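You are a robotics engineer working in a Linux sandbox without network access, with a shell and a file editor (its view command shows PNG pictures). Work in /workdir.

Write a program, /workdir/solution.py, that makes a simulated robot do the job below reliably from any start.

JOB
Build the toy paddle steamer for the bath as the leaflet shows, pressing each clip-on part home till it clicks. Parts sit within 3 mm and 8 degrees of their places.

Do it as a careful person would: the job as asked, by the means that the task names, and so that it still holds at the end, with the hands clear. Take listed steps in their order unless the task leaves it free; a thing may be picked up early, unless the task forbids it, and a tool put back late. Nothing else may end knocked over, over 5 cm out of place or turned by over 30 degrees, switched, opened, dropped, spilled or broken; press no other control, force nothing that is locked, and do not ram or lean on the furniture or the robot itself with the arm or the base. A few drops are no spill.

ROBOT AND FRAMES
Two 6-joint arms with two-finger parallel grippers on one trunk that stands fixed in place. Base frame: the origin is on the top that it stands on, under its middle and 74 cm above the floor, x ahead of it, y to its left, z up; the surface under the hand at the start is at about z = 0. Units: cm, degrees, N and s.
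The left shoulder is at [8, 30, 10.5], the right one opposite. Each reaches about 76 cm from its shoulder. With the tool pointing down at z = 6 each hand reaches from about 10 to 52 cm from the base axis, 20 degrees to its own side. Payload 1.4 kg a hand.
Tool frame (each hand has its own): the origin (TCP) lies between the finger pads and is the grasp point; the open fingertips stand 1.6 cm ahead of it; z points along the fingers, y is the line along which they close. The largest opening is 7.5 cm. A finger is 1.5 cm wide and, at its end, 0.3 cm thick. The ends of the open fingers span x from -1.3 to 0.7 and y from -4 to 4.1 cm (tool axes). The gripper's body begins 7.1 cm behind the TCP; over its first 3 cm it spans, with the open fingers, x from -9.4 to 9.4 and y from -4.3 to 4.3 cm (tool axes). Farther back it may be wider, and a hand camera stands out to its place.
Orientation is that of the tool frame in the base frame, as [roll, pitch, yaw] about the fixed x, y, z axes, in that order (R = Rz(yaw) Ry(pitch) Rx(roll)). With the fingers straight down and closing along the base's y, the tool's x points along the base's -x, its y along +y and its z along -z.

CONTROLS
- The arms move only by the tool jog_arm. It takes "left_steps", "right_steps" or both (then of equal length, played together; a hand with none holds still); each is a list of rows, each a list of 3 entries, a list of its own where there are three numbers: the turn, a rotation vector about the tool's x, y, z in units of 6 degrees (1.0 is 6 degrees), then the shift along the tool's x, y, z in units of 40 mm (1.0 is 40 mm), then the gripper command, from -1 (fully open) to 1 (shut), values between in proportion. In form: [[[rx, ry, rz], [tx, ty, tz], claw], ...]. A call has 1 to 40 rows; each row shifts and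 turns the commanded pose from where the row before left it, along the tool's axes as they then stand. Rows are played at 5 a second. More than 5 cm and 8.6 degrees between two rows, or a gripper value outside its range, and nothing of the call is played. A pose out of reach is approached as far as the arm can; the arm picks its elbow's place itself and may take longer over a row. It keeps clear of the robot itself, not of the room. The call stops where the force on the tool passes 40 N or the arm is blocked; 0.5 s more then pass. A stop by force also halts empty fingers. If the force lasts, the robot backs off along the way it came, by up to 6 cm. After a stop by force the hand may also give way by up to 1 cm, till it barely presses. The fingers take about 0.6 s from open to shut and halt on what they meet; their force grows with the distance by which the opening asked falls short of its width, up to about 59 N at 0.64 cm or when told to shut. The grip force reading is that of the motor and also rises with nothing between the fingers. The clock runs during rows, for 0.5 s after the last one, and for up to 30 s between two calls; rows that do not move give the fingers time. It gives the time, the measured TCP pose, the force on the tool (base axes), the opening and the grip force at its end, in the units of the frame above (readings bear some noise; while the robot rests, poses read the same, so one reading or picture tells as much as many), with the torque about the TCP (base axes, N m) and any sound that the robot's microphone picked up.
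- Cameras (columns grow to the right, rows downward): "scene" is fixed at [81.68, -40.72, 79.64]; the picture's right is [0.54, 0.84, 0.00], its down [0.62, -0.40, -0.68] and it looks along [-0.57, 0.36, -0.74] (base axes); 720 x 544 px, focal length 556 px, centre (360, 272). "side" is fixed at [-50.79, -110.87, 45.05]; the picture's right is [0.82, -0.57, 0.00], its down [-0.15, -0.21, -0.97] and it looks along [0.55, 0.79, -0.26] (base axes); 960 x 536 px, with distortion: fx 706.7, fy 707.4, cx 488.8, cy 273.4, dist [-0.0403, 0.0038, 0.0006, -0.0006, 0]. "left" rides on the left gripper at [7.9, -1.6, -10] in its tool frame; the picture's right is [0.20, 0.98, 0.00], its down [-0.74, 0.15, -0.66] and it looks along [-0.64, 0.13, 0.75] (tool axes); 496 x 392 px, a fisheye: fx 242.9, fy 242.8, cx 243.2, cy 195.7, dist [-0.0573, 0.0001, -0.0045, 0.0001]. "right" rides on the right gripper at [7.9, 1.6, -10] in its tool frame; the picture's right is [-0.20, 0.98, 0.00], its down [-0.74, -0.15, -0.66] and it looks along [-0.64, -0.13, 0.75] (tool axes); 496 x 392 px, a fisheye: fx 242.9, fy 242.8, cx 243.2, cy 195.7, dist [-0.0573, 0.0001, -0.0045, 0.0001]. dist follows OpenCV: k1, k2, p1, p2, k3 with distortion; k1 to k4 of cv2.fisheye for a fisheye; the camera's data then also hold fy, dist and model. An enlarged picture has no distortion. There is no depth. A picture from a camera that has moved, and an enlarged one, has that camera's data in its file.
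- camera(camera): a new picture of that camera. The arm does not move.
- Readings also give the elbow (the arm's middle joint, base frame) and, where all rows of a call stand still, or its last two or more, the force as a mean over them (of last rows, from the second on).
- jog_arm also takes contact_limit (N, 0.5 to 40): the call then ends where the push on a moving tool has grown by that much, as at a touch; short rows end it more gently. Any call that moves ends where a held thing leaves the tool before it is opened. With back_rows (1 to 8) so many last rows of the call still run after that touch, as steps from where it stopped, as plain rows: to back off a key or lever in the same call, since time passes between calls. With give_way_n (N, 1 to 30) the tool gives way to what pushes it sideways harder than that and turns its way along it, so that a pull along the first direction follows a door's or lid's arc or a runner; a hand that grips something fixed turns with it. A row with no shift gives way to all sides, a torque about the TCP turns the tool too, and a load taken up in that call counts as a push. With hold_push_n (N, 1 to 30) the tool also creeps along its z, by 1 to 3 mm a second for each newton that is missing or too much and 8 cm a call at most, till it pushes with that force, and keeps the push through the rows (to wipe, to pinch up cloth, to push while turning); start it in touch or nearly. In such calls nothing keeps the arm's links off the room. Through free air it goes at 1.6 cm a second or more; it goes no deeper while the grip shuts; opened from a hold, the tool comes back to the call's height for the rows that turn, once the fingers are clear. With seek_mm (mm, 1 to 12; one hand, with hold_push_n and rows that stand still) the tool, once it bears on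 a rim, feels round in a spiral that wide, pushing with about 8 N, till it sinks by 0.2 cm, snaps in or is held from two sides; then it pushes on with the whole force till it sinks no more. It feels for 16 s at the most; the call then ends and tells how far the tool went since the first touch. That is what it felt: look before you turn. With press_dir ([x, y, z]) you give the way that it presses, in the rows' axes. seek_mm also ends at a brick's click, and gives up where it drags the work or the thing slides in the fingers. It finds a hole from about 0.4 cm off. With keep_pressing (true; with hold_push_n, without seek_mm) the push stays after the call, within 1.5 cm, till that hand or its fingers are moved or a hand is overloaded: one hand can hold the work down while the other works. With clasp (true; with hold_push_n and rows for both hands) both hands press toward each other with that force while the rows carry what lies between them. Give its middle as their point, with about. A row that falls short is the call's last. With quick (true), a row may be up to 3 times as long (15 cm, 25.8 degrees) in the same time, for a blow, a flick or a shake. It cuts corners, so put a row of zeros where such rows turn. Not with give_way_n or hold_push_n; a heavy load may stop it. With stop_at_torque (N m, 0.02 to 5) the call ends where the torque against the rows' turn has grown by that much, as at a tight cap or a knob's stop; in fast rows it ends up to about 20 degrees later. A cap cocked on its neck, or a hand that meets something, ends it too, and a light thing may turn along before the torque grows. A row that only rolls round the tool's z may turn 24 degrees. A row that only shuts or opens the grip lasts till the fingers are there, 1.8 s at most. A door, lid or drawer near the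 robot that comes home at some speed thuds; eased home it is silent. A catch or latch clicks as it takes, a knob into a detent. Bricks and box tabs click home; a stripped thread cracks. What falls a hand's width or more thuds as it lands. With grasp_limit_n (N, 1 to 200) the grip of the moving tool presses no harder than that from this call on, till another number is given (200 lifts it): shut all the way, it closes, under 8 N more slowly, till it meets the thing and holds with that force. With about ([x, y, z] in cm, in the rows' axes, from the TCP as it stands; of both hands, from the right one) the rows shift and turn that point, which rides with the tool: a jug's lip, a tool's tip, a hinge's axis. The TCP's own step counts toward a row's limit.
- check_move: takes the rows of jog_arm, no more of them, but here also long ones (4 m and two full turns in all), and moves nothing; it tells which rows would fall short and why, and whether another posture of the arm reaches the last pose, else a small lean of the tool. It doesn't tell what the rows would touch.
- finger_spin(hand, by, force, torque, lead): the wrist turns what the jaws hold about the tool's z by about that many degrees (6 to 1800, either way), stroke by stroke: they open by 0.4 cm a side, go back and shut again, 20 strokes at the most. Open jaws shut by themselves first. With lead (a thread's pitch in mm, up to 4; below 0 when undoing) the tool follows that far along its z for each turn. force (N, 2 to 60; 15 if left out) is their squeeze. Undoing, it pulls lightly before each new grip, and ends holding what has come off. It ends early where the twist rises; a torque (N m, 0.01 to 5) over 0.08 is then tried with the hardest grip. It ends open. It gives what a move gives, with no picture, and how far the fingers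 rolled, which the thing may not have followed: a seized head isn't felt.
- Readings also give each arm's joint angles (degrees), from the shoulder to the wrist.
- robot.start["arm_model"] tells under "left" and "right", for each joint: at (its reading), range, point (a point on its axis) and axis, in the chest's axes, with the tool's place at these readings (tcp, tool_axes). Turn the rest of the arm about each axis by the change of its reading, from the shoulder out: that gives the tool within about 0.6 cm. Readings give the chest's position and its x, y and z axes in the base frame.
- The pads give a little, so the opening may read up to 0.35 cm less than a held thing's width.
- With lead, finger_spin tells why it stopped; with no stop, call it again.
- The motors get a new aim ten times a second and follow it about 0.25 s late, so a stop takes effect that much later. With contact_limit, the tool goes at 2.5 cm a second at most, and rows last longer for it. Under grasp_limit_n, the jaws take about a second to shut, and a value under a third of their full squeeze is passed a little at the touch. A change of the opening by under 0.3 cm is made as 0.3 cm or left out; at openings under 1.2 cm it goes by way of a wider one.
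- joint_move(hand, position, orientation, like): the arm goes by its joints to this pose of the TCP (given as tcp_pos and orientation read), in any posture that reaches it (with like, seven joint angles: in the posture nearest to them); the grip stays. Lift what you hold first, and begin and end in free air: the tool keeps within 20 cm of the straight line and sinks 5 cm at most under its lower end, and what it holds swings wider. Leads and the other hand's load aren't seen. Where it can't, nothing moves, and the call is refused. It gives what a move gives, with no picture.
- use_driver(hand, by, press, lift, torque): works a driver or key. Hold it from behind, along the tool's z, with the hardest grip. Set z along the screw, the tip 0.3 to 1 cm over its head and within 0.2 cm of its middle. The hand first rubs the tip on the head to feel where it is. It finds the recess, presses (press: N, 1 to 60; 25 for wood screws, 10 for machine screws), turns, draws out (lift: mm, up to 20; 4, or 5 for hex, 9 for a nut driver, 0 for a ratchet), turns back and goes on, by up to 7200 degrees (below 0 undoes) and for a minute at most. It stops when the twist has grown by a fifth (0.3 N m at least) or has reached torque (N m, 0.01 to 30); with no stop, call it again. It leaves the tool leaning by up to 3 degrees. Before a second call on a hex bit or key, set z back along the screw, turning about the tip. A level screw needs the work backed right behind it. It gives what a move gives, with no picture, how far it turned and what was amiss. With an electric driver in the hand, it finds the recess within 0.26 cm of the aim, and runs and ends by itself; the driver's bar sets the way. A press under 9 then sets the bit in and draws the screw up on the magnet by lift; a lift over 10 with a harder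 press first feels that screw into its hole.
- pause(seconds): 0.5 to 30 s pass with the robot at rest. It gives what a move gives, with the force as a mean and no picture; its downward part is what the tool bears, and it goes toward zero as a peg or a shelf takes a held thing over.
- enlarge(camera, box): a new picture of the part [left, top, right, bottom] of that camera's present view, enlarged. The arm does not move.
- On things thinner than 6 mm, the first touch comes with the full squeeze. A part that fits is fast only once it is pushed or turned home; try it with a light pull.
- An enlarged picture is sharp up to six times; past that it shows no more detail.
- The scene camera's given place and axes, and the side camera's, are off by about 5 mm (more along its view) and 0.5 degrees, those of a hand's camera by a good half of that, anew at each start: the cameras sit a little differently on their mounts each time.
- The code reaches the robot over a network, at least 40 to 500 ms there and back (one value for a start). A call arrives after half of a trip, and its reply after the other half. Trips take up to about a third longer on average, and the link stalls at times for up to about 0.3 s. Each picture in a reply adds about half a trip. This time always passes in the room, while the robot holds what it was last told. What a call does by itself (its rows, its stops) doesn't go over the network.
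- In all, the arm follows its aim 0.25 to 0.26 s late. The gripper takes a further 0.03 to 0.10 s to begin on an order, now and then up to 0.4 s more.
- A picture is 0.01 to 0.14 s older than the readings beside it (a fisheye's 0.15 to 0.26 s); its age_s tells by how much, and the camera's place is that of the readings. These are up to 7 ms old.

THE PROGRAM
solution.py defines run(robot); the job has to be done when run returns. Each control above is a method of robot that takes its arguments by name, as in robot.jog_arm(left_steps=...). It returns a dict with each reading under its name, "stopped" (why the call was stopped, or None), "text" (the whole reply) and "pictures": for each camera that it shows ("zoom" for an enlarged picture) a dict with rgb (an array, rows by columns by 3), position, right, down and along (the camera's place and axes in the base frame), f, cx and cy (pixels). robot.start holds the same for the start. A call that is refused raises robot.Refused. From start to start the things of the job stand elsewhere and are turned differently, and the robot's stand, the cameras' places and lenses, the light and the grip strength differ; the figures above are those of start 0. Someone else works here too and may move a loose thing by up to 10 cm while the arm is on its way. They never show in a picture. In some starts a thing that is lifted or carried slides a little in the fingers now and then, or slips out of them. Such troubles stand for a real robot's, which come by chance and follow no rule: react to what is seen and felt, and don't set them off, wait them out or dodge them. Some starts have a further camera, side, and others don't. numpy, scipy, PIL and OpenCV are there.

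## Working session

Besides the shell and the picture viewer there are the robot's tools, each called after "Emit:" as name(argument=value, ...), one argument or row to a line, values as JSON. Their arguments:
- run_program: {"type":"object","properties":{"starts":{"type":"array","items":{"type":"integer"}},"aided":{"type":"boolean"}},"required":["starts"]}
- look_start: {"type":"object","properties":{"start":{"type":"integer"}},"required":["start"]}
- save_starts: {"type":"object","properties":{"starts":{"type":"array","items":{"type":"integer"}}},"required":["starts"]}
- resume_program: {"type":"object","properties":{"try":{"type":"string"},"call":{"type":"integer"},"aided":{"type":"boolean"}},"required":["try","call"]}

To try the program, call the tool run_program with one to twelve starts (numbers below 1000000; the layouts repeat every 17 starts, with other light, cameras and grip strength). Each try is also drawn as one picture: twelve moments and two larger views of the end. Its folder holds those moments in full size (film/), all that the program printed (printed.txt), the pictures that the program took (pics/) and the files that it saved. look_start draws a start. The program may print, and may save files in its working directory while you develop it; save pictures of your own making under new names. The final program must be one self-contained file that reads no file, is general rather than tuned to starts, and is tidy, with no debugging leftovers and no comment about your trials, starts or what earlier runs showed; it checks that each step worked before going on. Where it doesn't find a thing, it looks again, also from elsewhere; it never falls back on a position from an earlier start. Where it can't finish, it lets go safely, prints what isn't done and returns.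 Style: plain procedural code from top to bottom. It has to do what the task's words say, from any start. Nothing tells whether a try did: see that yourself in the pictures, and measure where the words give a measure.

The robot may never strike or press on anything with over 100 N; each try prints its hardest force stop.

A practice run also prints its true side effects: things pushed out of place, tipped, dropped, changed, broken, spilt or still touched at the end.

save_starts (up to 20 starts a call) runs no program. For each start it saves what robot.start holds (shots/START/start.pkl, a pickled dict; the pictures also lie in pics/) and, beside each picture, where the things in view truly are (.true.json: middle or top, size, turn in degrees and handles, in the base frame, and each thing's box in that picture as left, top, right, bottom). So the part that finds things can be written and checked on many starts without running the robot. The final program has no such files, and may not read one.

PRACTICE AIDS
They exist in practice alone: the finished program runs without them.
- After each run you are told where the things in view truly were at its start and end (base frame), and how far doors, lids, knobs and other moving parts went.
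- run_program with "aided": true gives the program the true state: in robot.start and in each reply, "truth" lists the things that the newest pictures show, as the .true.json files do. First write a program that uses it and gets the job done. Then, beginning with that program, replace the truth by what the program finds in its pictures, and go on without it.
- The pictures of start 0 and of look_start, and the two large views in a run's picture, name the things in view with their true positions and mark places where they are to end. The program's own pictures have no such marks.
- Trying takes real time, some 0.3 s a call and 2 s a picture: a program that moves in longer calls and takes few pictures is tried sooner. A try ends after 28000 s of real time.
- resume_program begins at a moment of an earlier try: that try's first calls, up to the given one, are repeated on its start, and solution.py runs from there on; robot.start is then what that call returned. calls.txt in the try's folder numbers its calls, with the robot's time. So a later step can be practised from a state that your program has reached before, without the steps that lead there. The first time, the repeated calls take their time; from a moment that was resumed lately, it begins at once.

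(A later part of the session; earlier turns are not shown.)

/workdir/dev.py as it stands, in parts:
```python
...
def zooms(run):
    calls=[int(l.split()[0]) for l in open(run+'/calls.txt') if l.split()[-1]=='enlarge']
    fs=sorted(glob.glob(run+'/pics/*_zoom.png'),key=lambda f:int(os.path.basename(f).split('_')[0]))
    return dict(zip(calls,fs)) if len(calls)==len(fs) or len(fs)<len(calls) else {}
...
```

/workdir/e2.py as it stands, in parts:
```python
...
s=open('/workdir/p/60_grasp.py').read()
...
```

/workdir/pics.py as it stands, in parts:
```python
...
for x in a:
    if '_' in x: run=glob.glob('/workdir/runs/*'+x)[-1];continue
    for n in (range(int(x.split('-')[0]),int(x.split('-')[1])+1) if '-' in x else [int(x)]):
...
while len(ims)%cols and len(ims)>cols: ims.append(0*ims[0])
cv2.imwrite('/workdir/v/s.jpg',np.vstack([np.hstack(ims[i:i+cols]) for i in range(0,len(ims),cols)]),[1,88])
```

```bash
cd /workdir; cat p/70_seat.py
```

```text
# ---------------------------------------------------------------- putting a part on the boat

# The parts that clip on: the height of their tops, and the opening of the fingertips that press on them.
CLIPS = dict(mast=(9.19, 0), lantern=(3.9, 0), knob=(2.8, 0), cabin=(2.98, 0), guard=(2.98, 0), wheelhouse=(2.99, 0),
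             funnel=(4.6, 1.45), roof=(1.5, 0), flag=(2.0, 0))
TIP = np.array([-0.05, 0, FINGER[0, 0]])

# The most that the wrist is asked to bear, in N cm, and how far the arm bends unread, in cm for each N.
WRIST_TORQUE, FLEX = 300, 0.021


def base_of(world, step):
    """The seated part that takes the step's part."""
    seat = seat_of(world, step)[:3, 3]
    return min((part for part in world["parts"] if part["seated"] and part["kind"] == step["onto"]),
               key=lambda part: norm(part["T"][:3, 3] - seat))


def seek(arm, mm):
    """Lets the tool feel round for the hole on whose rim it bears."""
    down = (inv(chain(arm["q"])[6]) @ chain(posture(arm, shift(0, 0, -0.3) @ tool(arm)))[6])[:3, 3]
    before = tool(arm)  #DEV
    jog(arm, [], rest=3, hold_push_n=9, seek_mm=mm, press_dir=unit(down).tolist())
    note("   SEEK", mm, (tool(arm) - before)[:3, 3], arm["force"], "tool z", tool(arm)[:3, 2])  #DEV
    arm.update(aim=arm["q"] + arm["lag"], adrift=True)


def next_aim(misses, sight):
    """The offset from a seat that is likeliest to go in, after these offsets didn't. Depth is seen least well."""
    grid = np.stack(np.meshgrid(*[np.linspace(-0.5, 0.5, 41)] * 2), -1).reshape(-1, 2)
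    odds = np.exp(-0.5 * (norm(grid) / 0.13) ** 2 + 0.5 * (grid @ sight[:2] / 0.14) ** 2)
    for miss in misses:
        odds *= 1 - 0.7 * np.exp(-0.5 * (norm(grid - miss) / 0.1) ** 2)
    return grid[odds.argmax()]


def line_up(world, arm, step, end, aim):
    """Hovers the held part over the pose end, offset by aim. Gives the pose under it, or nothing if that fails."""
    kind, entry, seen = step["kind"], step["entry"], shift(*aim) @ end
    point, reach = end[:3, 3] + entry * UP, 0 if kind in ROUND else 0.5 * SHAPES[kind]["radius"]
    for k in range(7):
        if not come_down(arm, holding(arm, seen, entry + HOVER + 0.3 * (k == 0))) or dropped(arm):
            return None
        move = look_at_boat(world, arm, base_of(world, step), point, max(8, SHAPES[kind]["radius"] + 4))
        if move is None:
            return None
        seen = shift(*aim) @ move @ end
        off = held_off(arm, seen)
        note("   align", np.degrees(off[:3]), off[3:] - (entry + HOVER) * UP, arm["force"], arm["lag"])  #DEV
        if norm(off[3:5]) + reach * abs(off[2]) < 0.07 + 0.015 * k and off[5] > entry - 0.1:
            break
    return seen if norm(off[3:5]) < 0.5 else None


def press(world, arm, goal, point, forces, snaps):
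    """Pushes on a point of the boat ever harder and then to and fro, till there is a snap. Tells whether there was one.

    The push aims inside the edge of the hull's bottom, so that it doesn't heel the boat over.
    """
    def height():
        return tool(arm)[2, 3] + FLEX * max(arm["force"][2], 0) - goal[2, 3]

    x, y, _ = apply(inv(world["boat"]), point)
    way, first = unit(apply(world["boat"], [x, np.clip(y, -3.8, 3.8), 0]) - point), height()
    pushes, low = [force * way for force in forces], first
    pushes += [pushes[-1] + 2 * rz(a)[0] for a in (0, 180, 90, 270) if forces[-1] > 12]
    for push in pushes:
        if world["snap"] > snaps or low < first - 0.8 or not bear(arm, shift(0, 0, low) @ goal, point, push):
            break
        low = min(low, height() + 0.1)
        note("      press", norm(push), (tool(arm) - goal)[:3, 3], arm["force"], "low %.2f" % (low - first))  #DEV
    bear(arm, shift(0, 0, min(low, height()) - 0.05) @ goal, cm=0.5)
    return world["snap"] > snaps


def press_held(world, arm, end, snaps):
    """Presses the held part down on its seat, as hard as it needs and the wrist allows. Tells whether it snapped."""
    kind, point = arm["held"]["kind"], end[:3, 3]
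    most = min(22 if kind in CLIPS else 10, WRIST_TORQUE / norm(jacobian(arm, point)[2, 3:]))
    return press(world, arm, holding(arm, end), point, np.linspace(most, 8, int(most / 4))[::-1], snaps)


def fit_on(world, move, end):
    """Feeds the held part onto its pin or into its socket, presses it down and lets go. Tells whether it went on.

    A part that is to be taken again is let go just above its seat, lest it clip on. After a miss, the height of the
    touch tells how far the camera misjudges the part; so does an end of the deck that has found its pin.
    """
    arm, part, step = move["arm"], move["part"], move["step"]
    entry, base, radius = step["entry"], base_of(world, step), max(8, SHAPES[part["kind"]]["radius"] + 4)
    lowest, within = -0.8 if move["last"] else 0.4, min(0.8 * entry, 0.4 + 0.3 * entry, 0.8)

    def off_seat():
        look_in_hand(world, arm)
        bend = look_at_boat(world, arm, base, end[:3, 3], radius, True)
        return np.full(6, 9.0) if bend is None else held_off(arm, bend @ end)

    def sunk(off, height):
        return (-0.7 < off[5] - bias[2] < height and norm(off[3:5] - bias[:2]) < 1 and norm(off[:2]) < np.radians(12)
                and (part["kind"] in ROUND or abs(off[2]) < np.radians(4.5)))

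    if not hover(world, arm, holding(arm, end), entry + HOVER + 1.0):
        return False
    look_at_boat(world, arm, base, end[:3, 3], 20)
    bias, misses, snaps = np.zeros(3), [], world["snap"]
    for k in range(6):
        if not still_held(world, arm):
            return False
        end, fits = suited(world, move, end)
        sight = unit(end[:3, 3] + entry * UP - camera(arm)[:3, 3])
        aim = bias + np.r_[next_aim([miss - bias[:2] for miss in misses], sight), 0]
        seen = line_up(world, arm, step, end, aim) if fits else None
        if seen is None:
            return False
        if entry < 1.5 or not feel_down(arm, holding(arm, seen), entry - 0.9):
            feel_down(arm, holding(arm, seen), lowest, 0.3 + 0.1 * (entry > 1.5))
        if dropped(arm):
            return False
        off = touch = off_seat()
        note("   touch", np.degrees(off[:3]), off[3:], "entry", entry, "aim", aim, arm["force"])  #DEV
        on_the_rim = world["snap"] == snaps and sunk(off, entry + 0.5) and not sunk(off, within)
        if on_the_rim and move["last"] and (k or entry > 1.5):
            seek(arm, min(3 + k, 8))
            off = off_seat()
            note("   sought", np.degrees(off[:3]), off[3:], arm["force"])  #DEV
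            seen[:2, 3] += held_off(arm, seen)[3:5]
        entered = sunk(off, within)
        if move["last"] and (entered or world["snap"] > snaps):
            part["fast"] = press_held(world, arm, seen, snaps)
            if dropped(arm):
                return False
            entered = part["fast"] or sunk(off_seat(), min(0.4, 0.22 + 0.2 * entry))
            note("   pressed", part["fast"], entered)  #DEV
        if entered:
            let_go(world, arm)
            part["T"] = end
            return True
        misses.append(touch[3:5])
        if part["kind"] == "deck" and sunk(off, 1.3):
            lower = min((off[3:] + np.cross(off[:3], x * end[:3, 0]) for x in (-10.9, 9.5)), key=lambda at: at[2])
            bias[:2], misses = 0.3 * bias[:2] + 0.7 * lower[:2], []
        elif abs(touch[5] - entry) < 0.4 and part["kind"] != "deck":
            bias += 0.6 * ((touch[5] - entry) * sight / min(sight[2], -0.6) - bias)
        note("MISS", part["kind"], k + 1, "bias", bias)  #DEV
        rise_by(arm, np.clip(entry + 1.0 - held_off(arm, end)[5], 1.0, entry + 1.5))
    return False


def seen_on(world, arm, part, seat):
    """Tells whether the hand's camera shows the part on its seat, and gives the pose that fits best, if one does."""
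    kind, shape, others = part["kind"], SHAPES[part["kind"]], jaws(arm) + bodies(world, part)
    point, axis = middle_of(kind, seat), seat[:3, 1 if kind == "shaft" else 2]
    sure = locate(world, arm, hand_view(arm, point, max(9, shape["radius"] + 4)), boat_marks(world, part), point)
    view = hand_view(arm, point, shape["radius"] + 1.5)
    keep("on_" + kind, view, others, kind=kind, expected=seat, tool=tool(arm))  #DEV
    free = refit(view, kind, seat, spread(4, 0.3), 0.4, others)
    prior = spread(1 + 14 * np.abs(axis), (0.02, 0.02, 0.1))
    near = max((fit(view, [(shape, HERE)], T, prior, 0.2, others, np.zeros(3), seat, 500)
                for T in [seat] + ([free["T"]] if free else [])), key=lambda r: r["support"])
    off = difference(nearest_twin(kind, near["T"], seat), seat, np.zeros(3))
    turn = np.degrees(norm(np.cross(off[:3], axis) if kind == "shaft" else off[:3]))
    colour = colour_match(view, shape, near["T"], others)[0]
    note("IS ON?", kind, "%.2f free %.2f colour %.2f" % (near["support"], free["support"] if free else 0, colour), np.degrees(off[:3]), off[3:], sure, part["fast"])  #DEV
    plain = near["support"] > free["support"] - 0.12 if free else near["support"] > 0.4 and colour > 0.5
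    return plain and norm(off[3:] / (0.3, 0.3, 0.4)) < (1 if sure else 1.5) and turn < 7, free and free["T"]


def is_on(world, arm, part, seat):
    """Tells whether the part is on its seat, by a second look if need be; if not, its pose is renewed or forgotten."""
    on, first = seen_on(world, arm, part, seat)
    if on or part["fast"]:
        return True
    arm = view_from_above(world, middle_of(part["kind"], seat), SHAPES[part["kind"]]["radius"])
    on, second = seen_on(world, arm, part, seat)
    if not on and (first is not None or second is not None):
        part.update(T=first if second is None else second, seated=False)
    elif not on:
        lose(part, seat)
    return on


def carry(world, move):
    """Makes one planned move of a part, which is marked as seated if that brought it home."""
    part, arm = move["part"], move["arm"]
    part["moves"] += 1
    if not take(world, move):
        return
    end, fits = suited(world, move, move["end"])
    if fits and not move["step"]:
        set_down(world, move, end)
    elif fits and fit_on(world, move, end):
        part["seated"] = move["last"]
        part["seated"] &= is_on(world, arm, part, part["T"])
    if arm["held"]:
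        put_back(world, move)
    if part["T"] is not None and not alike(part["kind"], part["T"], move["start"], 2, 20):
        part["failed"] = 0


def pointing(arm, point):
    """The turns of the tool in which an arm may point down at a place."""
    outward = np.degrees(np.arctan2(*(point - arm["shoulder"][:3, 3])[1::-1]))
    return [rz(outward) @ ry(90 - lean) @ rz(sway) @ rx(roll) @ TOOL[:3, :3]
            for lean in range(-24, 57, 4) for sway in (-10, 0, 10) for roll in range(-105, 106, 15)]


def pressing_poses(world, part, point, opening):
    """A few good poses of either hand for pressing on a point of a part with the fingertips, the best first."""
    field, options = room(world, part), []
    for arm in world["arms"].values():
        tools = np.array([pose(R, point - R @ TIP) for R in pointing(arm, point)])
        prices = (hand_prices(arm, field, tools, np.full(len(tools), opening), 2)
                  + 2 * seating_prices(arm, tools, point) + (3 + 20 * opening) * tools[:, 2, 1] ** 2)
        options += [(prices[k] + 0.1 * n, arm, tools[k]) for n, k in enumerate(np.argsort(prices)[:12:6])]
    return [option[1:] for option in sorted(options, key=lambda option: option[0]) if option[0] < np.inf]


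def press_home(world, part):
    """Presses on a seated part with the fingertips, in one way and another, till it snaps or is off its seat."""
    top, opening = CLIPS[part["kind"]]
    point = apply(part["T"], [1.2 * (part["kind"] == "cabin"), 0, top])
    for arm, goal in pressing_poses(world, part, point, opening)[:2]:
        note("press plan", part["kind"], arm["hand"], "tool z", goal[:3, 2], posture(arm, goal))  #DEV
        if not hover(world, arm, goal, 2.0, opening):
            continue
        seen, snaps, off = look_at_boat(world, arm, part, point, 20), world["snap"], np.inf
        for k in range(5):
            if off > 0.08 + 0.02 * k and seen is not None and come_down(arm, shift(0, 0, 0.7) @ seen @ goal):
                seen = look_at_boat(world, arm, part, point, 8)
                off = np.inf if seen is None else norm((tool(arm) - seen @ goal)[:2, 3])
                note("   align", off)  #DEV
        if off < 0.3:
            goal = shift(*apply(seen, point) - point) @ goal
            feel_down(arm, goal, -0.7)
            part["fast"] = press(world, arm, goal, apply(goal, TIP), (12, 16, 20, 24, 28, 31), snaps)
        rise_by(arm, 2.5)
        if not is_on(world, arm, part, part["T"]) or part["fast"]:
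            return
```

```bash
cd /workdir; cat > fp.py <<'EOF'
# fp.py RUN c0 c1 [step] [-c cols] [-s size]: sheet of the program's own pictures between calls -> v/s.jpg
import sys,glob,cv2,numpy as np,os
a=sys.argv[1:];cols=8;size=240
if '-c' in a: i=a.index('-c');cols=int(a[i+1]);del a[i:i+2]
if '-s' in a: i=a.index('-s');size=int(a[i+1]);del a[i:i+2]
run=glob.glob('/workdir/runs/*'+a[0])[-1];c0,c1=int(a[1]),int(a[2]);st=int(a[3]) if len(a)>3 else 1
L=[l.split() for l in open(run+'/calls.txt')]
calls=[(int(l[0]),float(l[1])) for l in L if l[-1]=='enlarge']
fs=sorted(glob.glob(run+'/pics/*_zoom.png'),key=lambda f:int(os.path.basename(f).split('_')[0]))
print(len(calls),len(fs))
ims=[]
for (c,t),f in [x for x in zip(calls,fs) if c0<=x[0][0]<=c1][::st]:
    im=cv2.resize(cv2.imread(f),(size,size),interpolation=cv2.INTER_AREA);t='%d %.0fs'%(c,t)
    cv2.putText(im,t,(3,14),0,.45,(0,0,0),3);cv2.putText(im,t,(3,14),0,.45,(0,255,255),1);ims.append(im)
while len(ims)%cols and len(ims)>cols: ims.append(0*ims[0])
cv2.imwrite('/workdir/v/s.jpg',np.vstack([np.hstack(ims[i:i+cols]) for i in range(0,len(ims),cols)]),[1,88])
EOF
python fp.py 039_start1015 940 1300 2
```

```text
790 790
```

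View /workdir/v/s.jpg

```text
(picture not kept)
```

```bash
cd /workdir; python fp.py 039_start1015 862 1012 1 -c 8 -s 245; cat p/78_moved.py
```

```text
790 790
# ---------------------------------------------------------------- finding the board again after someone has moved it

# Places on the outside of the hull where a fingertip may push, each with its outward direction.
FLANKS = np.array([[(13.09, 0, 2.6), (1, 0, 0)], [(-12.8, 0, 2.6), (-1, 0, 0)]]
                  + [[(x, 4.3 * side, 2.6), (0, side, 0)] for x in (-8, 6) for side in (1, -1)])


def board_move(world, arm):
    """The level move of the board with the boat that the hand's camera shows, or nothing."""
    middle, marks = world["boat"][:3, 3], landmarks_of(world)
    view, found = hand_view(arm, middle, 36), []
    gx, gy = (cv2.GaussianBlur(g, (0, 0), 1.5) for g in edge_field(view["image"]))
    grid = np.moveaxis(np.mgrid[-12:12.1:0.4, -12:12.1:0.4, 0:1], 0, -1).reshape(-1, 3)
    for turn in np.radians(np.arange(-21, 22, 1.5)):
        M = nudge(HERE, np.r_[0, 0, turn, 0, 0, 0], middle)
        edges = edge_points(view, [(shape, M @ T) for shape, T in marks], (), 300)
        uv, double = project(view, edges["X"][:, None] + grid), (edges["across"] @ [1, 1j])[:, None] ** 2
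        score = np.maximum(sample(gx, uv) * double.real + sample(gy, uv) * double.imag, 0)
        score = (score * in_picture(view, uv)).sum(0)
        found.append((score.max() / max(len(uv), 1), shift(*grid[score.argmax()]) @ M))
    prior, best = spread((0.3, 0.3, 2), (1, 1, 0.15)), dict(support=0, points=0)
    for _, M in sorted(found, key=lambda pair: -pair[0])[:5]:
        T = fit(view, marks, M, prior, 0.8, jaws(arm), middle, M, 400)["T"]
        best = max(best, fit(view, marks, T, prior, 0.1, jaws(arm), middle, M, 700, 1), key=lambda r: r["support"])
    note("board move support %.2f n %d" % (best["support"], best["points"]), best["points"] and difference(best["T"], HERE, middle))  #DEV
    if best["points"]: show("board", view, [(s, best["T"] @ T) for s, T in marks], jaws(arm))  #DEV
    if best["support"] < 0.6 or best["points"] < 150:
        return None
    return nudge(HERE, difference(best["T"], HERE, middle) * (0, 0, 1, 1, 1, 0), middle)


def on_board(boat, kind, T, margin=0):
    """The share of a part that lies over the board."""
    return over_board(boat, apply(T, skin(kind)[:200]), margin).mean()


def move_board(world, M):
    """Moves the board and what is on it in the world's picture. What it has pushed or slid from under is forgotten."""
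    before, after = world["boat"], M @ world["boat"]
    for part in world["parts"]:
        kind, T = part["kind"], part["T"]
        if T is not None and (part["seated"] or on_board(before, kind, T) > 0.9):
            part["T"] = M @ T
        elif T is not None and on_board(before, kind, T) + on_board(after, kind, T, 2) > 0:
            lose(part, T)
    for arm in world["arms"].values():
        arm["doubt"][8:11, 8:11] += np.diag([0.004, 0.2, 0.2]) ** 2
        if arm["held"] and on_board(before, arm["held"]["kind"], arm["move"]["start"]) > 0.5:
            arm["move"]["start"] = M @ arm["move"]["start"]
    far_edge = [(x, SHAPES["board"]["V"][:, 1].max(), 0) for x in (-22, 22)]
    pushed = apply(inv(world["leaflet"]) @ after, far_edge)[:, 1].min()
    world.update(boat=after, leaflet=world["leaflet"] @ shift(0, max(pushed, 0), 0), leads=[])
    world["ground"] = fixed_heights(world)


def boat_move(world):
    """The move by which the boat is seen to lie off its place in the cradle."""
    boat, marks, middle = world["boat"], boat_marks(world), world["boat"][:3, 3]
    arm = view_from_above(world, middle, 12)
    view, prior, results = hand_view(arm, middle, 17), spread(4, 0.6), []
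    for side in (0, 1, -1):
        for end in (0, 1, -1):
            M = boat @ pose(rx(9 * side) @ ry(-3 * end), 0.6 * np.array([end, side, bool(end or side)])) @ inv(boat)
            T = fit(view, marks, M, prior, 0.5, jaws(arm), middle, M, 400)["T"]
            results.append(fit(view, marks, T, prior, 0.1, jaws(arm), middle, M, 700, 1))
    best = max(results, key=lambda result: result["support"])
    note("boat move", [round(r["support"], 2) for r in results], np.degrees(difference(best["T"], HERE, middle)[:3]), difference(best["T"], HERE, middle)[3:])  #DEV
    show("boat", view, [(s, best["T"] @ T) for s, T in marks], jaws(arm))  #DEV
    return best["T"] if best["support"] > max(results[0]["support"] - 0.01, 0.45) else HERE


def push_flank(world, M, point, outward):
    """Pushes with the fingertips on the boat, which lies off by M, till its flank is back at the point."""
    askew = dict(world, parts=[dict(part, T=M @ part["T"]) if part["seated"] else part for part in world["parts"]])
    way, ends, options = outward * (max((apply(M, point) - point) @ outward, 0) + 0.7), room(world), []
    for arm in world["arms"].values():
        for gap in (0.35, 0.8):
            tools = np.array([pose(R, point + gap * outward - R @ TIP) for R in pointing(arm, point)])
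            prices = gap + sum(hand_prices(arm, field, poses, np.zeros(len(tools)), 4)
                               for field, poses in ((ends, tools), (room(askew), shift(*way) @ tools)))
            options.append((prices.min(), arm, tools[prices.argmin()]))
    price, arm, goal = min(options, key=lambda option: option[0])
    note("PUSH FLANK", point, outward, price, arm["hand"], goal[:3, 2])  #DEV
    if price < np.inf and hover(askew, arm, shift(*way) @ goal, 4, 0):
        locate(world, arm, hand_view(arm, point, 40), landmarks_of(world)[-1:], point)
        if come_down(arm, shift(*way + 3 * UP) @ goal) and not feel_down(arm, shift(*way) @ goal, 0, 0.6):
            for left in np.linspace(way, -0.3 * outward, 6)[1:]:
                bear(arm, shift(*left) @ goal, point, -3 * outward)
                note("      flank", (tool(arm) - goal)[:3, 3], arm["force"])  #DEV
            bear(arm, shift(*way) @ goal)
        rise_by(arm, 6)


def back_in_cradle(world):
    """Pushes the hull off the cradle's blocks where a jolt has made it ride on them."""
    boat = world["boat"]
    points, outward = apply(boat, FLANKS[:, 0]), FLANKS[:, 1] @ boat[:3, :3].T
    pushes = np.zeros(len(FLANKS))
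    for _ in range(6):
        M = boat_move(world)
        feet = points - 2.6 * UP
        out = ((apply(M, feet) - feet) * (outward + 0.5 * UP)).sum(1)
        note("   flanks out", out)  #DEV
        if out.max() < 0.45:
            return
        k = np.argmax(out - 0.3 * pushes)
        pushes[k] += 1
        push_flank(world, M, points[k], outward[k])


def find_board(world, arm):
    """Lifts the hand clear, and looks from on high for where the board has gone."""
    note("BOARD MOVED?")  #DEV
    rise_by(arm, max(22 - tool(arm)[2, 3], 1))
    for lean, roll in ((24, 0), (30, 50), (30, -50), (40, 0)):
        travel(world, arm, gaze(arm, world["boat"][:3, 3], 42, lean, 0, roll, 20))
        M = board_move(world, arm)
        if M is not None:
            if not close_by(M @ world["boat"], world["boat"], 0.6, 1):
                move_board(world, M)
            return
```

View /workdir/v/s.jpg

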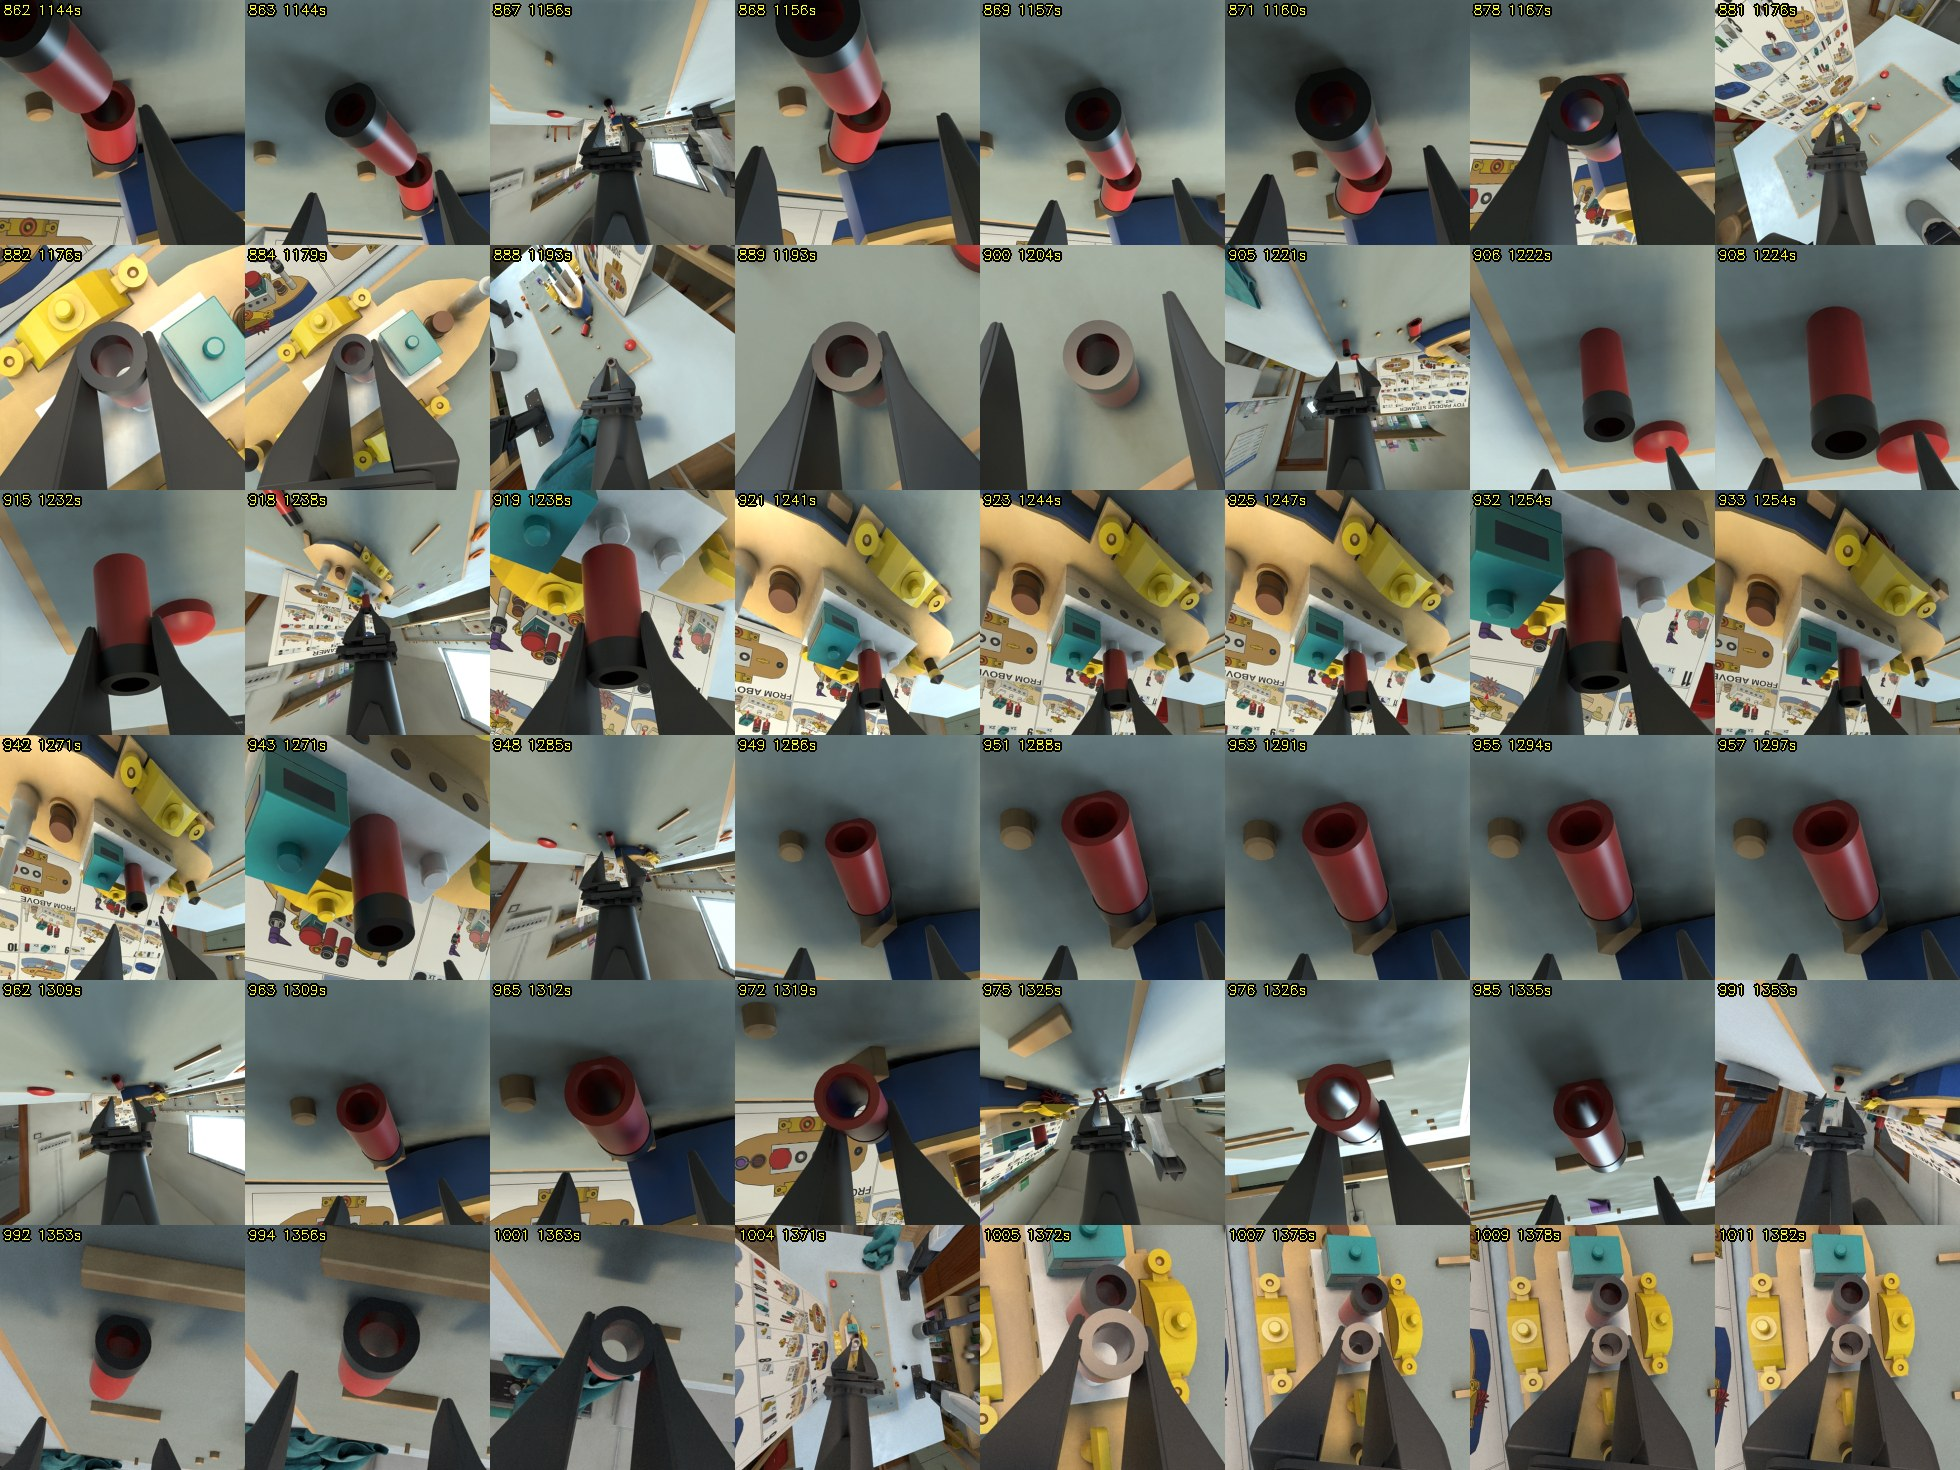

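```bash
cd /workdir; python fp.py 039_start1015 1053 1136 1 -c 6 -s 330; awk '$1>1003 && $1<1140' runs/039_start1015/calls.txt | awk '{printf "%s:%s:%s ",$1,$2,substr($4,1,1)}'
```

```text
790 790
1004:1371.3:e 1005:1371.8:e 1006:1374.4:j 1007:1375.1:e 1008:1377.9:j 1009:1378.3:e 1010:1381.1:j 1011:1381.5:e 1012:1383.3:j 1013:1384.2:j 1014:1384.6:e 1015:1384.9:e 1016:1385.8:j 1017:1386.2:e 1018:1388.7:j 1019:1389.1:e 1020:1398.3:j 1021:1399.1:j 1022:1401.3:j 1023:1401.7:e 1024:1402.1:e 1025:1404.5:j 1026:1405.5:j 1027:1406.4:j 1028:1407.2:j 1029:1407.9:j 1030:1408.8:j 1031:1409.8:j 1032:1411.2:j 1033:1412.4:j 1034:1412.8:e 1035:1413.7:c 1036:1418.6:j 1037:1419.6:j 1038:1421.8:j 1039:1422.2:e 1040:1422.6:e 1041:1425.0:j 1042:1425.4:e 1043:1426.8:j 1044:1427.8:j 1045:1428.8:j 1046:1430.0:j 1047:1431.2:j 1048:1432.2:j 1049:1432.5:e 1050:1435.6:j 1051:1437.8:j 1052:1438.2:e 1053:1438.7:e 1054:1441.3:j 1055:1441.7:e 1056:1444.4:j 1057:1444.8:e 1058:1447.6:j 1059:1448.0:e 1060:1449.5:j 1061:1450.5:j 1062:1451.5:j 1063:1452.5:j 1064:1452.9:e 1065:1453.2:e 1066:1454.2:j 1067:1454.6:e 1068:1457.0:j 1069:1457.4:e 1070:1458.8:j 1071:1459.8:j 1072:1460.8:j 1073:1461.2:e 1074:1461.5:e 1075:1462.4:j 1076:1462.8:e 1077:1465.3:j 1078:1465.7:e 1079:1470.3:j 1080:1472.5:j 1081:1472.9:e 1082:1473.2:e 1083:1475.6:j 1084:1476.4:j 1085:1477.2:j 1086:1478.0:j 1087:1478.8:j 1088:1479.6:j 1089:1480.4:j 1090:1481.8:j 1091:1483.0:j 1092:1483.4:e 1093:1484.4:c 1094:1489.1:j 1095:1490.1:j 1096:1492.4:j 1097:1492.7:e 1098:1493.2:e 1099:1495.5:j 1100:1496.0:e 1101:1497.5:j 1102:1498.5:j 1103:1499.5:j 1104:1500.7:j 1105:1501.9:j 1106:1502.8:j 1107:1503.2:e 1108:1506.5:j 1109:1508.7:j 1110:1509.1:e 1111:1509.5:e 1112:1512.5:j 1113:1512.9:e 1114:1514.3:j 1115:1514.7:e 1116:1515.0:e 1117:1516.0:j 1118:1516.4:e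 1119:1518.8:j 1120:1519.2:e 1121:1522.2:j 1122:1522.6:e 1123:1524.0:j 1124:1525.0:j 1125:1526.0:j 1126:1527.0:j 1127:1527.3:e 1128:1527.6:e 1129:1545.0:j 1130:1545.4:e 1131:1546.1:e 1132:1547.1:j 1133:1547.5:e 1134:1550.2:j 1135:1550.6:e 1136:1551.9:j 1137:1559.4:j 1138:1561.6:j 1139:1562.0:e 
```

View /workdir/v/s.jpg

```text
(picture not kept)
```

```bash
cd /workdir; cat p/63_close.py
```

```text
# ---------------------------------------------------------------- seeing parts from close by

def black_end_found(view, result, prior, others):
    """A funnel's outline is nearly the same either way round: this is the fit whose colours match."""
    shape = SHAPES["funnel"]
    T = result["T"] @ pose(rx(180), 2 * shape["middle"])
    if colour_match(view, shape, T, others)[0] < colour_match(view, shape, result["T"], others)[0] + 0.1:
        return result
    note("FUNNEL FLIPPED")  #DEV
    return fit(view, [(shape, HERE)], T, prior, 0.15, others, count=500)


def front_end_found(view, result, prior, others):
    """The cabin's ends differ only in what stands on its top: this is the better fit of the two ways round."""
    turned = fit(view, [(SHAPES["cabin"], HERE)], result["T"] @ pose(rz(180)), prior, 0.15, others, count=500)
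    turned = fit(view, [(SHAPES["cabin"], HERE)], turned["T"], prior * 0.5, 0.06, others, count=500, rounds=2)
    note("   cabin %.2f turned %.2f" % (result["support"], turned["support"]))  #DEV
    return turned if turned["support"] > result["support"] + 0.06 else result


def refit(view, kind, T, prior, reach, others, turn=180):
    """The fit of a part that is expected at T, or nothing; if need be, further afield and turned by up to turn."""
    shape, point = SHAPES[kind], middle_of(kind, T)
    start = shift(*slide(view, [(shape, T)], others, reach)) @ T
    results = [fit(view, [(shape, HERE)], S, prior, r, others, mean=T) for S, r in ((T, 0.5 * reach), (start, 0.2))]
    result = max(results, key=lambda r: r["support"])
    if result["support"] < 0.6:
        turn = 40 if kind == "ballast" else turn
        looks = (T @ twins(kind))[:, :3, :3].reshape(-1, 9)
        found = search(view, kind, point, 1 + 1.5 * reach,
                       lambda R: (R.reshape(-1, 9) @ looks.T).max(1) > 0.99 + 2 * np.cos(np.radians(turn)), others, 0.7)
        if found["score"] > GOOD and alike(kind, found["T"], T, 9, turn + 1):
            hidden = max(shown(view, kind, result["T"], others) - shown(view, kind, found["T"], others), 0)
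            lead = 0.05 if alike(kind, found["T"], T, 9, 35) or result["support"] < 0.45 else 0.12 + 0.6 * hidden
            result = found if found["support"] > result["support"] + lead else result
    if result["points"] > 30:
        result = fit(view, [(shape, HERE)], result["T"], prior * 0.5, 0.06, others, count=500, rounds=2)
        result["T"] = nearest_twin(kind, result["T"], T)
    if kind == "funnel":
        result = black_end_found(view, result, prior, others)
    elif kind == "cabin":
        result = front_end_found(view, result, prior, others)
    note("refit", kind, "support %.2f n %d" % (result["support"], result["points"]),  #DEV
         np.degrees(difference(result["T"], T, shape["middle"])[:3]), difference(result["T"], T, shape["middle"])[3:])  #DEV
    show("refit_" + kind, view, [(shape, result["T"])], others)  #DEV
    return result if result["support"] > 0.45 and result["points"] > 30 else None


def lose(part, T):
    """Forgets the pose of a part that isn't where it was thought to be, at T."""
    note("LOST", part["kind"])  #DEV
    part.update(T=None, seated=False, fast=False, last=middle_of(part["kind"], T), failed=0)


def look_at(world, arm, part, reach):
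    """Renews the pose of a loose part from where the hand is, or forgets it. Tells whether it was seen."""
    kind, others = part["kind"], jaws(arm) + bodies(world, part)
    view = hand_view(arm, middle_of(kind, part["T"]), SHAPES[kind]["radius"] + 2 * reach + 0.5)
    keep("at_" + kind, view, others, kind=kind, expected=part["T"], tool=tool(arm), reach=reach, boat=world["boat"])  #DEV
    free = refit(view, kind, part["T"], spread(5, (reach, reach, 0.3)), reach, others)
    if free:
        resting = rested(world, view, kind, free, others) or free
        deeper = middle_of(kind, free["T"]) - middle_of(kind, resting["T"])
        trust = 1 if resting["support"] > free["support"] + 0.02 else 0.7 * np.exp(-(norm(deeper) / 0.7) ** 4)
        part["T"] = lifted(world, view, kind, shift(*deeper * (1 - trust)) @ resting["T"])
    elif shown(view, kind, part["T"], others) > 0.4:
        lose(part, part["T"])
    return bool(free)


def look_round(world, arm, point, without):
    """Takes the hand's bearings, and renews the poses of the loose parts next to the point that are in plain view."""
    view = hand_view(arm, point, 40)
    locate(world, arm, view, landmarks_of(world), point)
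    for part in loose_parts(world):
        near = norm(apply(part["T"], skin(part["kind"])[:200]) - point).min() < SHAPES[without["kind"]]["radius"] + 3
        others = jaws(arm) + bodies(world, part)
        if part is not without and near and shown(view, part["kind"], part["T"], others) > 0.75:
            look_at(world, arm, part, 0.8)


def look_in_hand(world, arm):
    """Renews the pose of the held part in the hand. Tells whether it was seen there.

    Unless the part has slid, its distance from the camera is a blend of what is seen and of how it was taken.
    """
    part, T = arm["held"], tool(arm)
    kind, axes = part["kind"], np.kron(np.eye(2), T[:3, :3])
    expected = T @ part["grip"]
    view = hand_view(arm, middle_of(kind, expected), SHAPES[kind]["radius"] + 1.5)
    others = jaws(arm)[:3] + bodies(world)
    keep("hand_" + kind, view, others, kind=kind, expected=expected, tool=T, gap=arm["gap"], bite=part["bite"], hand=arm["hand"])  #DEV
    prior = axes @ spread((0.2, 3, 0.2), (0.1, 0.04, 0.1)) @ axes.T
    result = arm["gap"] > 0.2 and refit(view, kind, expected, prior, 0.4, others, 100)
    if result:
        off = apply(T, part["taken"]) - middle_of(kind, result["T"])
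        sight = unit(middle_of(kind, expected) - view["T"][:3, 3])
        trust = np.exp(-(norm(np.cross(off, sight)) / 0.25) ** 4 - (off @ sight / 0.5) ** 4)
        back = sight * (off @ sight) * trust * (0.65 if kind in ("ballast", "motor") else 0.4)
        part["grip"] = inv(T) @ shift(*back) @ result["T"]
    return bool(result)


def settled(world, arm, view, part):
    """The pose that a seated part has within its play."""
    kind = part["kind"]
    prior = spread((1.5, 1.5, 0.1) if kind == "mast" else (0.3, 0.3, 1), (0.07, 0.07, 0.03))
    result = fit(view, [(SHAPES[kind], HERE)], part["T"], prior, 0.15, jaws(arm) + bodies(world, part), np.zeros(3),
                 count=600, rounds=2)
    note("   settled", kind, "%.2f n %d" % (result["support"], result["points"]), np.degrees(difference(result["T"], part["T"], np.zeros(3))[:3]), difference(result["T"], part["T"], np.zeros(3))[3:])  #DEV
    return result["T"] if result["support"] > 0.45 else part["T"]


def look_at_boat(world, arm, base, point, radius, loaded=False):
    """Gives the move by which a seated part, the base, is seen off its nominal pose; nothing if the boat isn't seen.

    The hand takes its bearings from the picture, unless it is loaded and bends; then the bend is part of the move.
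    """
    view, move = hand_view(arm, point, radius), HERE
    marks = landmarks_of(world) if radius > 12 else boat_marks(world)
    if loaded or not locate(world, arm, view, marks, point):
        for reach in (0.5, 0.1):
            result = fit(view, marks, move, spread(1, 0.4), reach, hiding(world, arm, marks), point, HERE, 600, 2)
            move = result["T"] if result["support"] > 0.3 else move
        note("   boat support %.2f" % result["support"], np.degrees(difference(move, HERE, point)[:3]), difference(move, HERE, point)[3:])  #DEV
        show("loaded", view, [(s, move @ T) for s, T in marks], hiding(world, arm, marks))  #DEV
        if move is HERE:
            return None
        view["T"] = inv(move) @ view["T"]
    return move @ settled(world, arm, view, base) @ inv(base["T"])


def flat_width(view, middle, along, across):
    """How wide the evenly coloured face round a point is in one direction."""
    lengths, width = np.arange(0.7, 1.7, 0.01), 0
    for side in (1, -1):
        places = middle + side * lengths[:, None] * along + np.linspace(-0.7, 0.7, 15)[:, None, None] * across
        profile = sample(view["image"], project(view, places)).mean(0)
        width += lengths[6 + np.argmax(norm(profile[6:] - profile[:-6]) > 0.035 * (profile[0, 0] + 20))]
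    return width


def upright_first(T):
    """The axes of a pose, beginning with the one that stands most nearly upright."""
    return np.roll(T[:3, :3].T, -np.abs(T[2, :3]).argmax(), 0)


def right_side_up(world, part):
    """The ballast is nearly a cube: a look square onto its upper face tells which way its short side lies."""
    up = upright_first(part["T"])[0]
    arm = view_from_above(world, middle_of("ballast", part["T"]), 2, facing=up * np.sign(up[2]))
    if look_at(world, arm, part, 0.8):
        middle, (up, x, y) = middle_of("ballast", part["T"]), upright_first(part["T"])
        view, top = hand_view(arm, middle, 3), middle + 1.24 * up * np.sign(up[2])
        length, width = flat_width(view, top, x, y), flat_width(view, top, y, x)
        note("   ballast sides %.2f %.2f" % (length, width), part["T"][2, 2], unit(view["T"][:3, 3] - top) @ up)  #DEV
        if 1.9 < min(length, width) and max(length, width) < 2.55:
            short = up if abs(length - width) < 0.11 else x if length < width else y
            part["T"] = nudge(part["T"], np.r_[rotvec(turn_between(part["T"][:3, 2], short)), 0, 0, 0], middle)
        look_at(world, arm, part, 0.3)
```

```bash
cd /workdir; cat p/50_look.py; cat runs/039_start1015/pics/$(ls runs/039_start1015/pics | grep zoom.json | sort -n | sed -n 300p)
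```

```text
# ---------------------------------------------------------------- looking, and learning where the hands truly are

PICTURE_AGE = 0.3


class BoardMoved(Exception):
    """A hand's camera doesn't show the board and the boat where they should be."""


def jaws(arm):
    """The shapes and poses of the two fingers, the palm and what the hand holds."""
    T = tool(arm)
    held = [(SHAPES[arm["held"]["kind"]], T @ arm["held"]["grip"])] if arm["held"] else []
    return [(finger, T @ shift(0, side * arm["gap"] / 2, 0)) for side, finger in FINGERS.items()] + [(PALM, T)] + held


def bodies(world, without=None):
    """The shapes and poses of the parts whose places are known."""
    return [(SHAPES[part["kind"]], part["T"]) for part in world["parts"]
            if part["T"] is not None and part is not without]


def hiding(world, arm, landmarks):
    """All that may hide the landmarks."""
    return jaws(arm) + [body for body in bodies(world) if not any(body[1] is T for _, T in landmarks)]


def camera(arm):
    return tool(arm) @ mount(arm)


def hand_view(arm, point, radius):
    """An enlarged picture of the hand's camera that shows radius cm round the point."""
    lens, X = arm["lens"], apply(inv(camera(arm)), point)
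    size, off = np.array(lens["rgb"].shape[1::-1]), np.arctan2(norm(X[:2]), X[2])
    half = np.clip(lens["f"] * np.arctan(radius / norm(X)), 41, size.min() / 2 - 10)
    middle = [lens["cx"], lens["cy"]] + lens["f"] * off * (1 + lens["dist"][0] * off ** 2) * unit(X[:2])
    middle = np.clip(middle, half + 1, size - half - 1)
    time.sleep(PICTURE_AGE * arm.pop("moved", False))
    reply = arm["robot"].enlarge(camera=arm["hand"], box=[int(v) for v in np.r_[middle - half, middle + half]])
    DEV["rgb"] = reply["pictures"]["zoom"]["rgb"]  #DEV
    return make_view(reply["pictures"]["zoom"], camera(arm))


def find_mount(arm):
    """Fits the open fingers to the picture. Gives the fit's support, and how far the camera is off its given place."""
    view, T = hand_view(arm, apply(tool(arm), [-1, 0, -1]), 8), tool(arm)
    pieces, palm = [(finger, inv(T) @ M) for finger, M in jaws(arm)[:2]], jaws(arm)[2:]
    starts = [shift(*deeper * unit(T[:3, 3] - view["T"][:3, 3])) @ T for deeper in np.linspace(-1.6, 1.6, 9)]
    starts += [shift(*slide(view, [(finger, S @ M) for finger, M in pieces], palm, 0.9)) @ S for S in starts]
    best = max((fit(view, pieces, S, spread(0.001, 0.4), 0.15, palm, np.zeros(3), T, rounds=4) for S in starts),
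               key=lambda result: result["support"])
    note("mount", arm["hand"], best["support"], (inv(T) @ best["T"])[:3, 3])  #DEV
    show("mount", view, [(f, best["T"] @ M) for f, M in pieces])  #DEV
    return best["support"], -(inv(T) @ best["T"])[:3, 3]


def camera_shift(arm, errors, reference, local):
    """How the camera that these errors give lies off a reference pose, and how that changes with each error."""
    def off(e):
        return difference(frames_of(arm, errors=e)[6] @ mount(arm, e), reference, local)

    here = off(errors)
    return here, np.array([off(errors + 1e-5 * step) - here for step in np.eye(24)]).T / 1e-5


def locate(world, arm, view, landmarks, point, starts=(HERE,)):
    """Corrects the arm's errors and the view's pose by fitting landmarks near the point. Tells whether they fitted.

    If the board is among them and in plain view, but doesn't fit, what the arm is doing is broken off.
    """
    before, local = arm["errors"], apply(inv(view["T"]), point)
    floor = np.linalg.inv(spread(0.04, 0.015))
    H = camera_shift(arm, before, view["T"], local)[1]
    expected = H @ arm["doubt"] @ H.T + floor
    prior, reach = np.linalg.inv(expected), min(2 * np.sqrt(np.trace(expected[3:, 3:])), 1.2)
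    others, result = hiding(world, arm, landmarks), dict(support=-1)
    keep("locate", view, others, marks=[([k for k in SHAPES if SHAPES[k] is s][0], T) for s, T in landmarks], point=point, prior=prior, reach=reach) if DEV.get("keep_locate") else 0  #DEV
    for wide in (reach, 0.5 * reach, 2 * reach):
        for start in starts if result["support"] < 0.68 else ():
            T = fit(view, landmarks, start, prior, wide, others, point, HERE, 400, 2 + (wide > 0.4))["T"]
            result = max(result, fit(view, landmarks, T, prior, 0.1, others, point, HERE, 700, 1),
                         key=lambda r: r["support"])
    d = difference(result["T"], HERE, point)
    note("locate", arm["hand"], "reach %.2f support %.2f n %d" % (reach, result["support"], result["points"]),  #DEV
         np.degrees(d[:3]), d[3:], "chi %.1f" % (d @ prior @ d))  #DEV
    show("locate", view, [(s, result["T"] @ T) for s, T in landmarks], others)  #DEV
    in_view = arm["located"] and result["points"] > 100 and landmarks[-1][0] is SHAPES["board"]
    if in_view and world["alarms_left"] and (result["support"] < 0.44 or d @ prior @ d > 150):
        world.update(alarms_left=world["alarms_left"] - 1, astray=arm)
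        raise BoardMoved("the board is not where it was")
    if result["support"] < 0.48 or result["points"] < 60 or d @ prior @ d > (80 if arm["located"] else 40):
        return False
    view["T"] = inv(result["T"]) @ view["T"]
    for _ in range(3):
        off, H = camera_shift(arm, arm["errors"], view["T"], local)
        expected = H @ arm["doubt"] @ H.T + floor
        gain = arm["doubt"] @ H.T @ np.linalg.inv(expected)
        arm["errors"] = before + gain @ (H @ (arm["errors"] - before) - off)
    learnt = expected - np.linalg.inv(np.linalg.inv(expected) + result["data"])
    arm["doubt"] = arm["doubt"] - gain @ learnt @ gain.T
    return True


def at_height(view, uv, z):
    """The points at this height that the pixels show."""
    ray = rays(view, uv) @ view["T"][:3, :3].T
    return view["T"][:3, 3] + ray * (z - view["T"][2, 3]) / np.minimum(ray[..., 2:], -1e-3)


def gaze(arm, point, distance, lean, sway=0, roll=0, aside=0):
    """The posture at which the camera looks at the point from this far, or by some degrees past the fingers."""
    outward = np.degrees(np.arctan2(*(point - arm["shoulder"][:3, 3])[1::-1]))
    R = rz(outward) @ ry(90 - lean) @ rz(sway) @ rx(roll) @ TOOL[:3, :3]
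    return posture(arm, pose(R, point - R @ apply(mount(arm), rx(aside) @ [0, 0, distance])))


def all_pixels(view):
    return np.moveaxis(np.indices(view["size"][::-1])[::-1], 0, -1)


def shown(view, kind, T, others):
    """The share of a part that is in the picture and not hidden by the others."""
    X = apply(inv(view["T"]) @ T, skin(kind)[:100])
    return (in_picture(view, pixels(view, X)) & (cast(view, others, pixels(view, X))[0] > X[:, 2])).mean()


def spot_hull(arm):
    """Looks for the hull from where the hand is. Gives the view and the hull's pose in it, if it is found."""
    view = hand_view(arm, apply(camera(arm), [0, 0, 30]), 40)
    X = at_height(view, all_pixels(view), 3)
    blue = likeness(view["image"], "blue") * (np.abs(X[..., :2] - (40, 0)) < (22, 45)).all(-1)
    point = X[np.unravel_index(cv2.GaussianBlur(blue, (0, 0), 20).argmax(), blue.shape)]
    view = hand_view(arm, point, 22)
    result = search(view, "hull", point, 9, lambda R: R[:, 2, 2] > 0.94, jaws(arm), depth=4)
    note("hull", result["score"], result["support"])  #DEV
    show("hull", view, [(SHAPES["hull"], result["T"])], jaws(arm))  #DEV
    found = result["support"] > 0.62 and shown(view, "hull", result["T"], jaws(arm)) > 0.75
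    return view, result["T"] if found else None


def boat_marks(world, without=None):
    """The boat as far as it is built, but for the paddle shaft, which may have turned."""
    return [(SHAPES[part["kind"]], part["T"]) for part in world["parts"]
            if part["seated"] and part is not without and part["kind"] != "shaft"]


def landmarks_of(world):
    """The board and the boat."""
    return boat_marks(world) + [(SHAPES["board"], world["boat"])]


def first_bearings(world, arm):
    """Takes the hand's bearings from the hull, wherever that is seen. Tells whether it was.

    What the left hand sees settles where the boat is taken to be.
    """
    view, T = spot_hull(arm)
    if T is None:
        return False
    if arm["hand"] == "left":
        world["boat"] = pose(turn_between(T[:3, 2], UP) @ T[:3, :3], np.r_[T[:2, 3], BOARD_TOP])
        world["leaflet"] = world["boat"] @ shift(*LEAFLET_FOOT)
        world["parts"] = [dict(kind="hull", T=world["boat"].copy(), seated=True)]
        world["ground"] = fixed_heights(world)
    eye, thought, seen = view["T"][:3, 3], world["boat"][:3, 3], T[:3, 3]
    swung = nudge(HERE, np.r_[rotvec(turn_between(unit(thought - eye), unit(seen - eye))), 0, 0, 0], eye)
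    starts = T @ inv(world["boat"]), swung, shift(*seen - apply(swung, thought)) @ swung, shift(*seen - thought)
    return locate(world, arm, view, landmarks_of(world), thought, starts)


def more_bearings(world, arm):
    """Learns the arm's errors by looking at the boat in several postures. Tells whether they agree."""
    middle, good, bad = apply(world["boat"], [0, 0, 2]), 0, 0
    for looks in ((33, 14, 0, 0), (30, 16, 20, 60), (30, 18, -20, -60), (32, 24, 0, 0),
                  (32, 14, -20, 25), (32, 14, 20, -25)):
        q = gaze(arm, middle, *looks)
        if good < 4 and bad < good + 2 and travel(world, arm, q):
            fitted = locate(world, arm, hand_view(arm, middle, 18), landmarks_of(world), middle)
            good, bad = good + fitted, bad + (not fitted)
    note("errors", np.degrees(arm["errors"][:9]), arm["errors"][9:12], np.degrees(arm["errors"][18:21]), arm["errors"][21:])  #DEV
    return good > max(bad, 1)


def calibrate(world, arm):
    """Learns where the arm's camera sits, where the boat is, and the arm's errors. Tells whether that worked."""
    mounts = [(0.4, np.zeros(3))]
    postures = [own_side(arm, [-base, -20, 5, pitch, 0, roll]) for base, pitch, roll in
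                ((35, 65, 0), (50, 65, 0), (22, 70, 0), (35, 75, 35), (45, 55, -30), (60, 75, 0), (10, 75, 0))]
    for q in postures:
        if max(support for support, _ in mounts) < 0.6:
            jog(arm, [q], WIDEST)
            mounts.append(find_mount(arm))
    for q in postures:
        if not arm["located"]:
            arm.update(errors=np.r_[np.zeros(21), max(mounts, key=lambda found: found[0])[1]],
                       doubt=np.diag(DOUBT ** 2))
            jog(arm, [q], WIDEST)
            arm["located"] = first_bearings(world, arm) and more_bearings(world, arm)
    return arm["located"]
{"position": [21.72, -17.61, 19.17], "right": [0.8248, 0.5511, -0.1263], "down": [0.565, -0.7943, 0.2234], "along": [0.0228, -0.2556, -0.9665], "f": 507.3, "cx": 253.2, "cy": 408.5, "age_s": 0.178}
```

```bash
cd /workdir; python fp.py 039_start1015 700 862 1 -c 9 -s 215
```

```text
790 790
```

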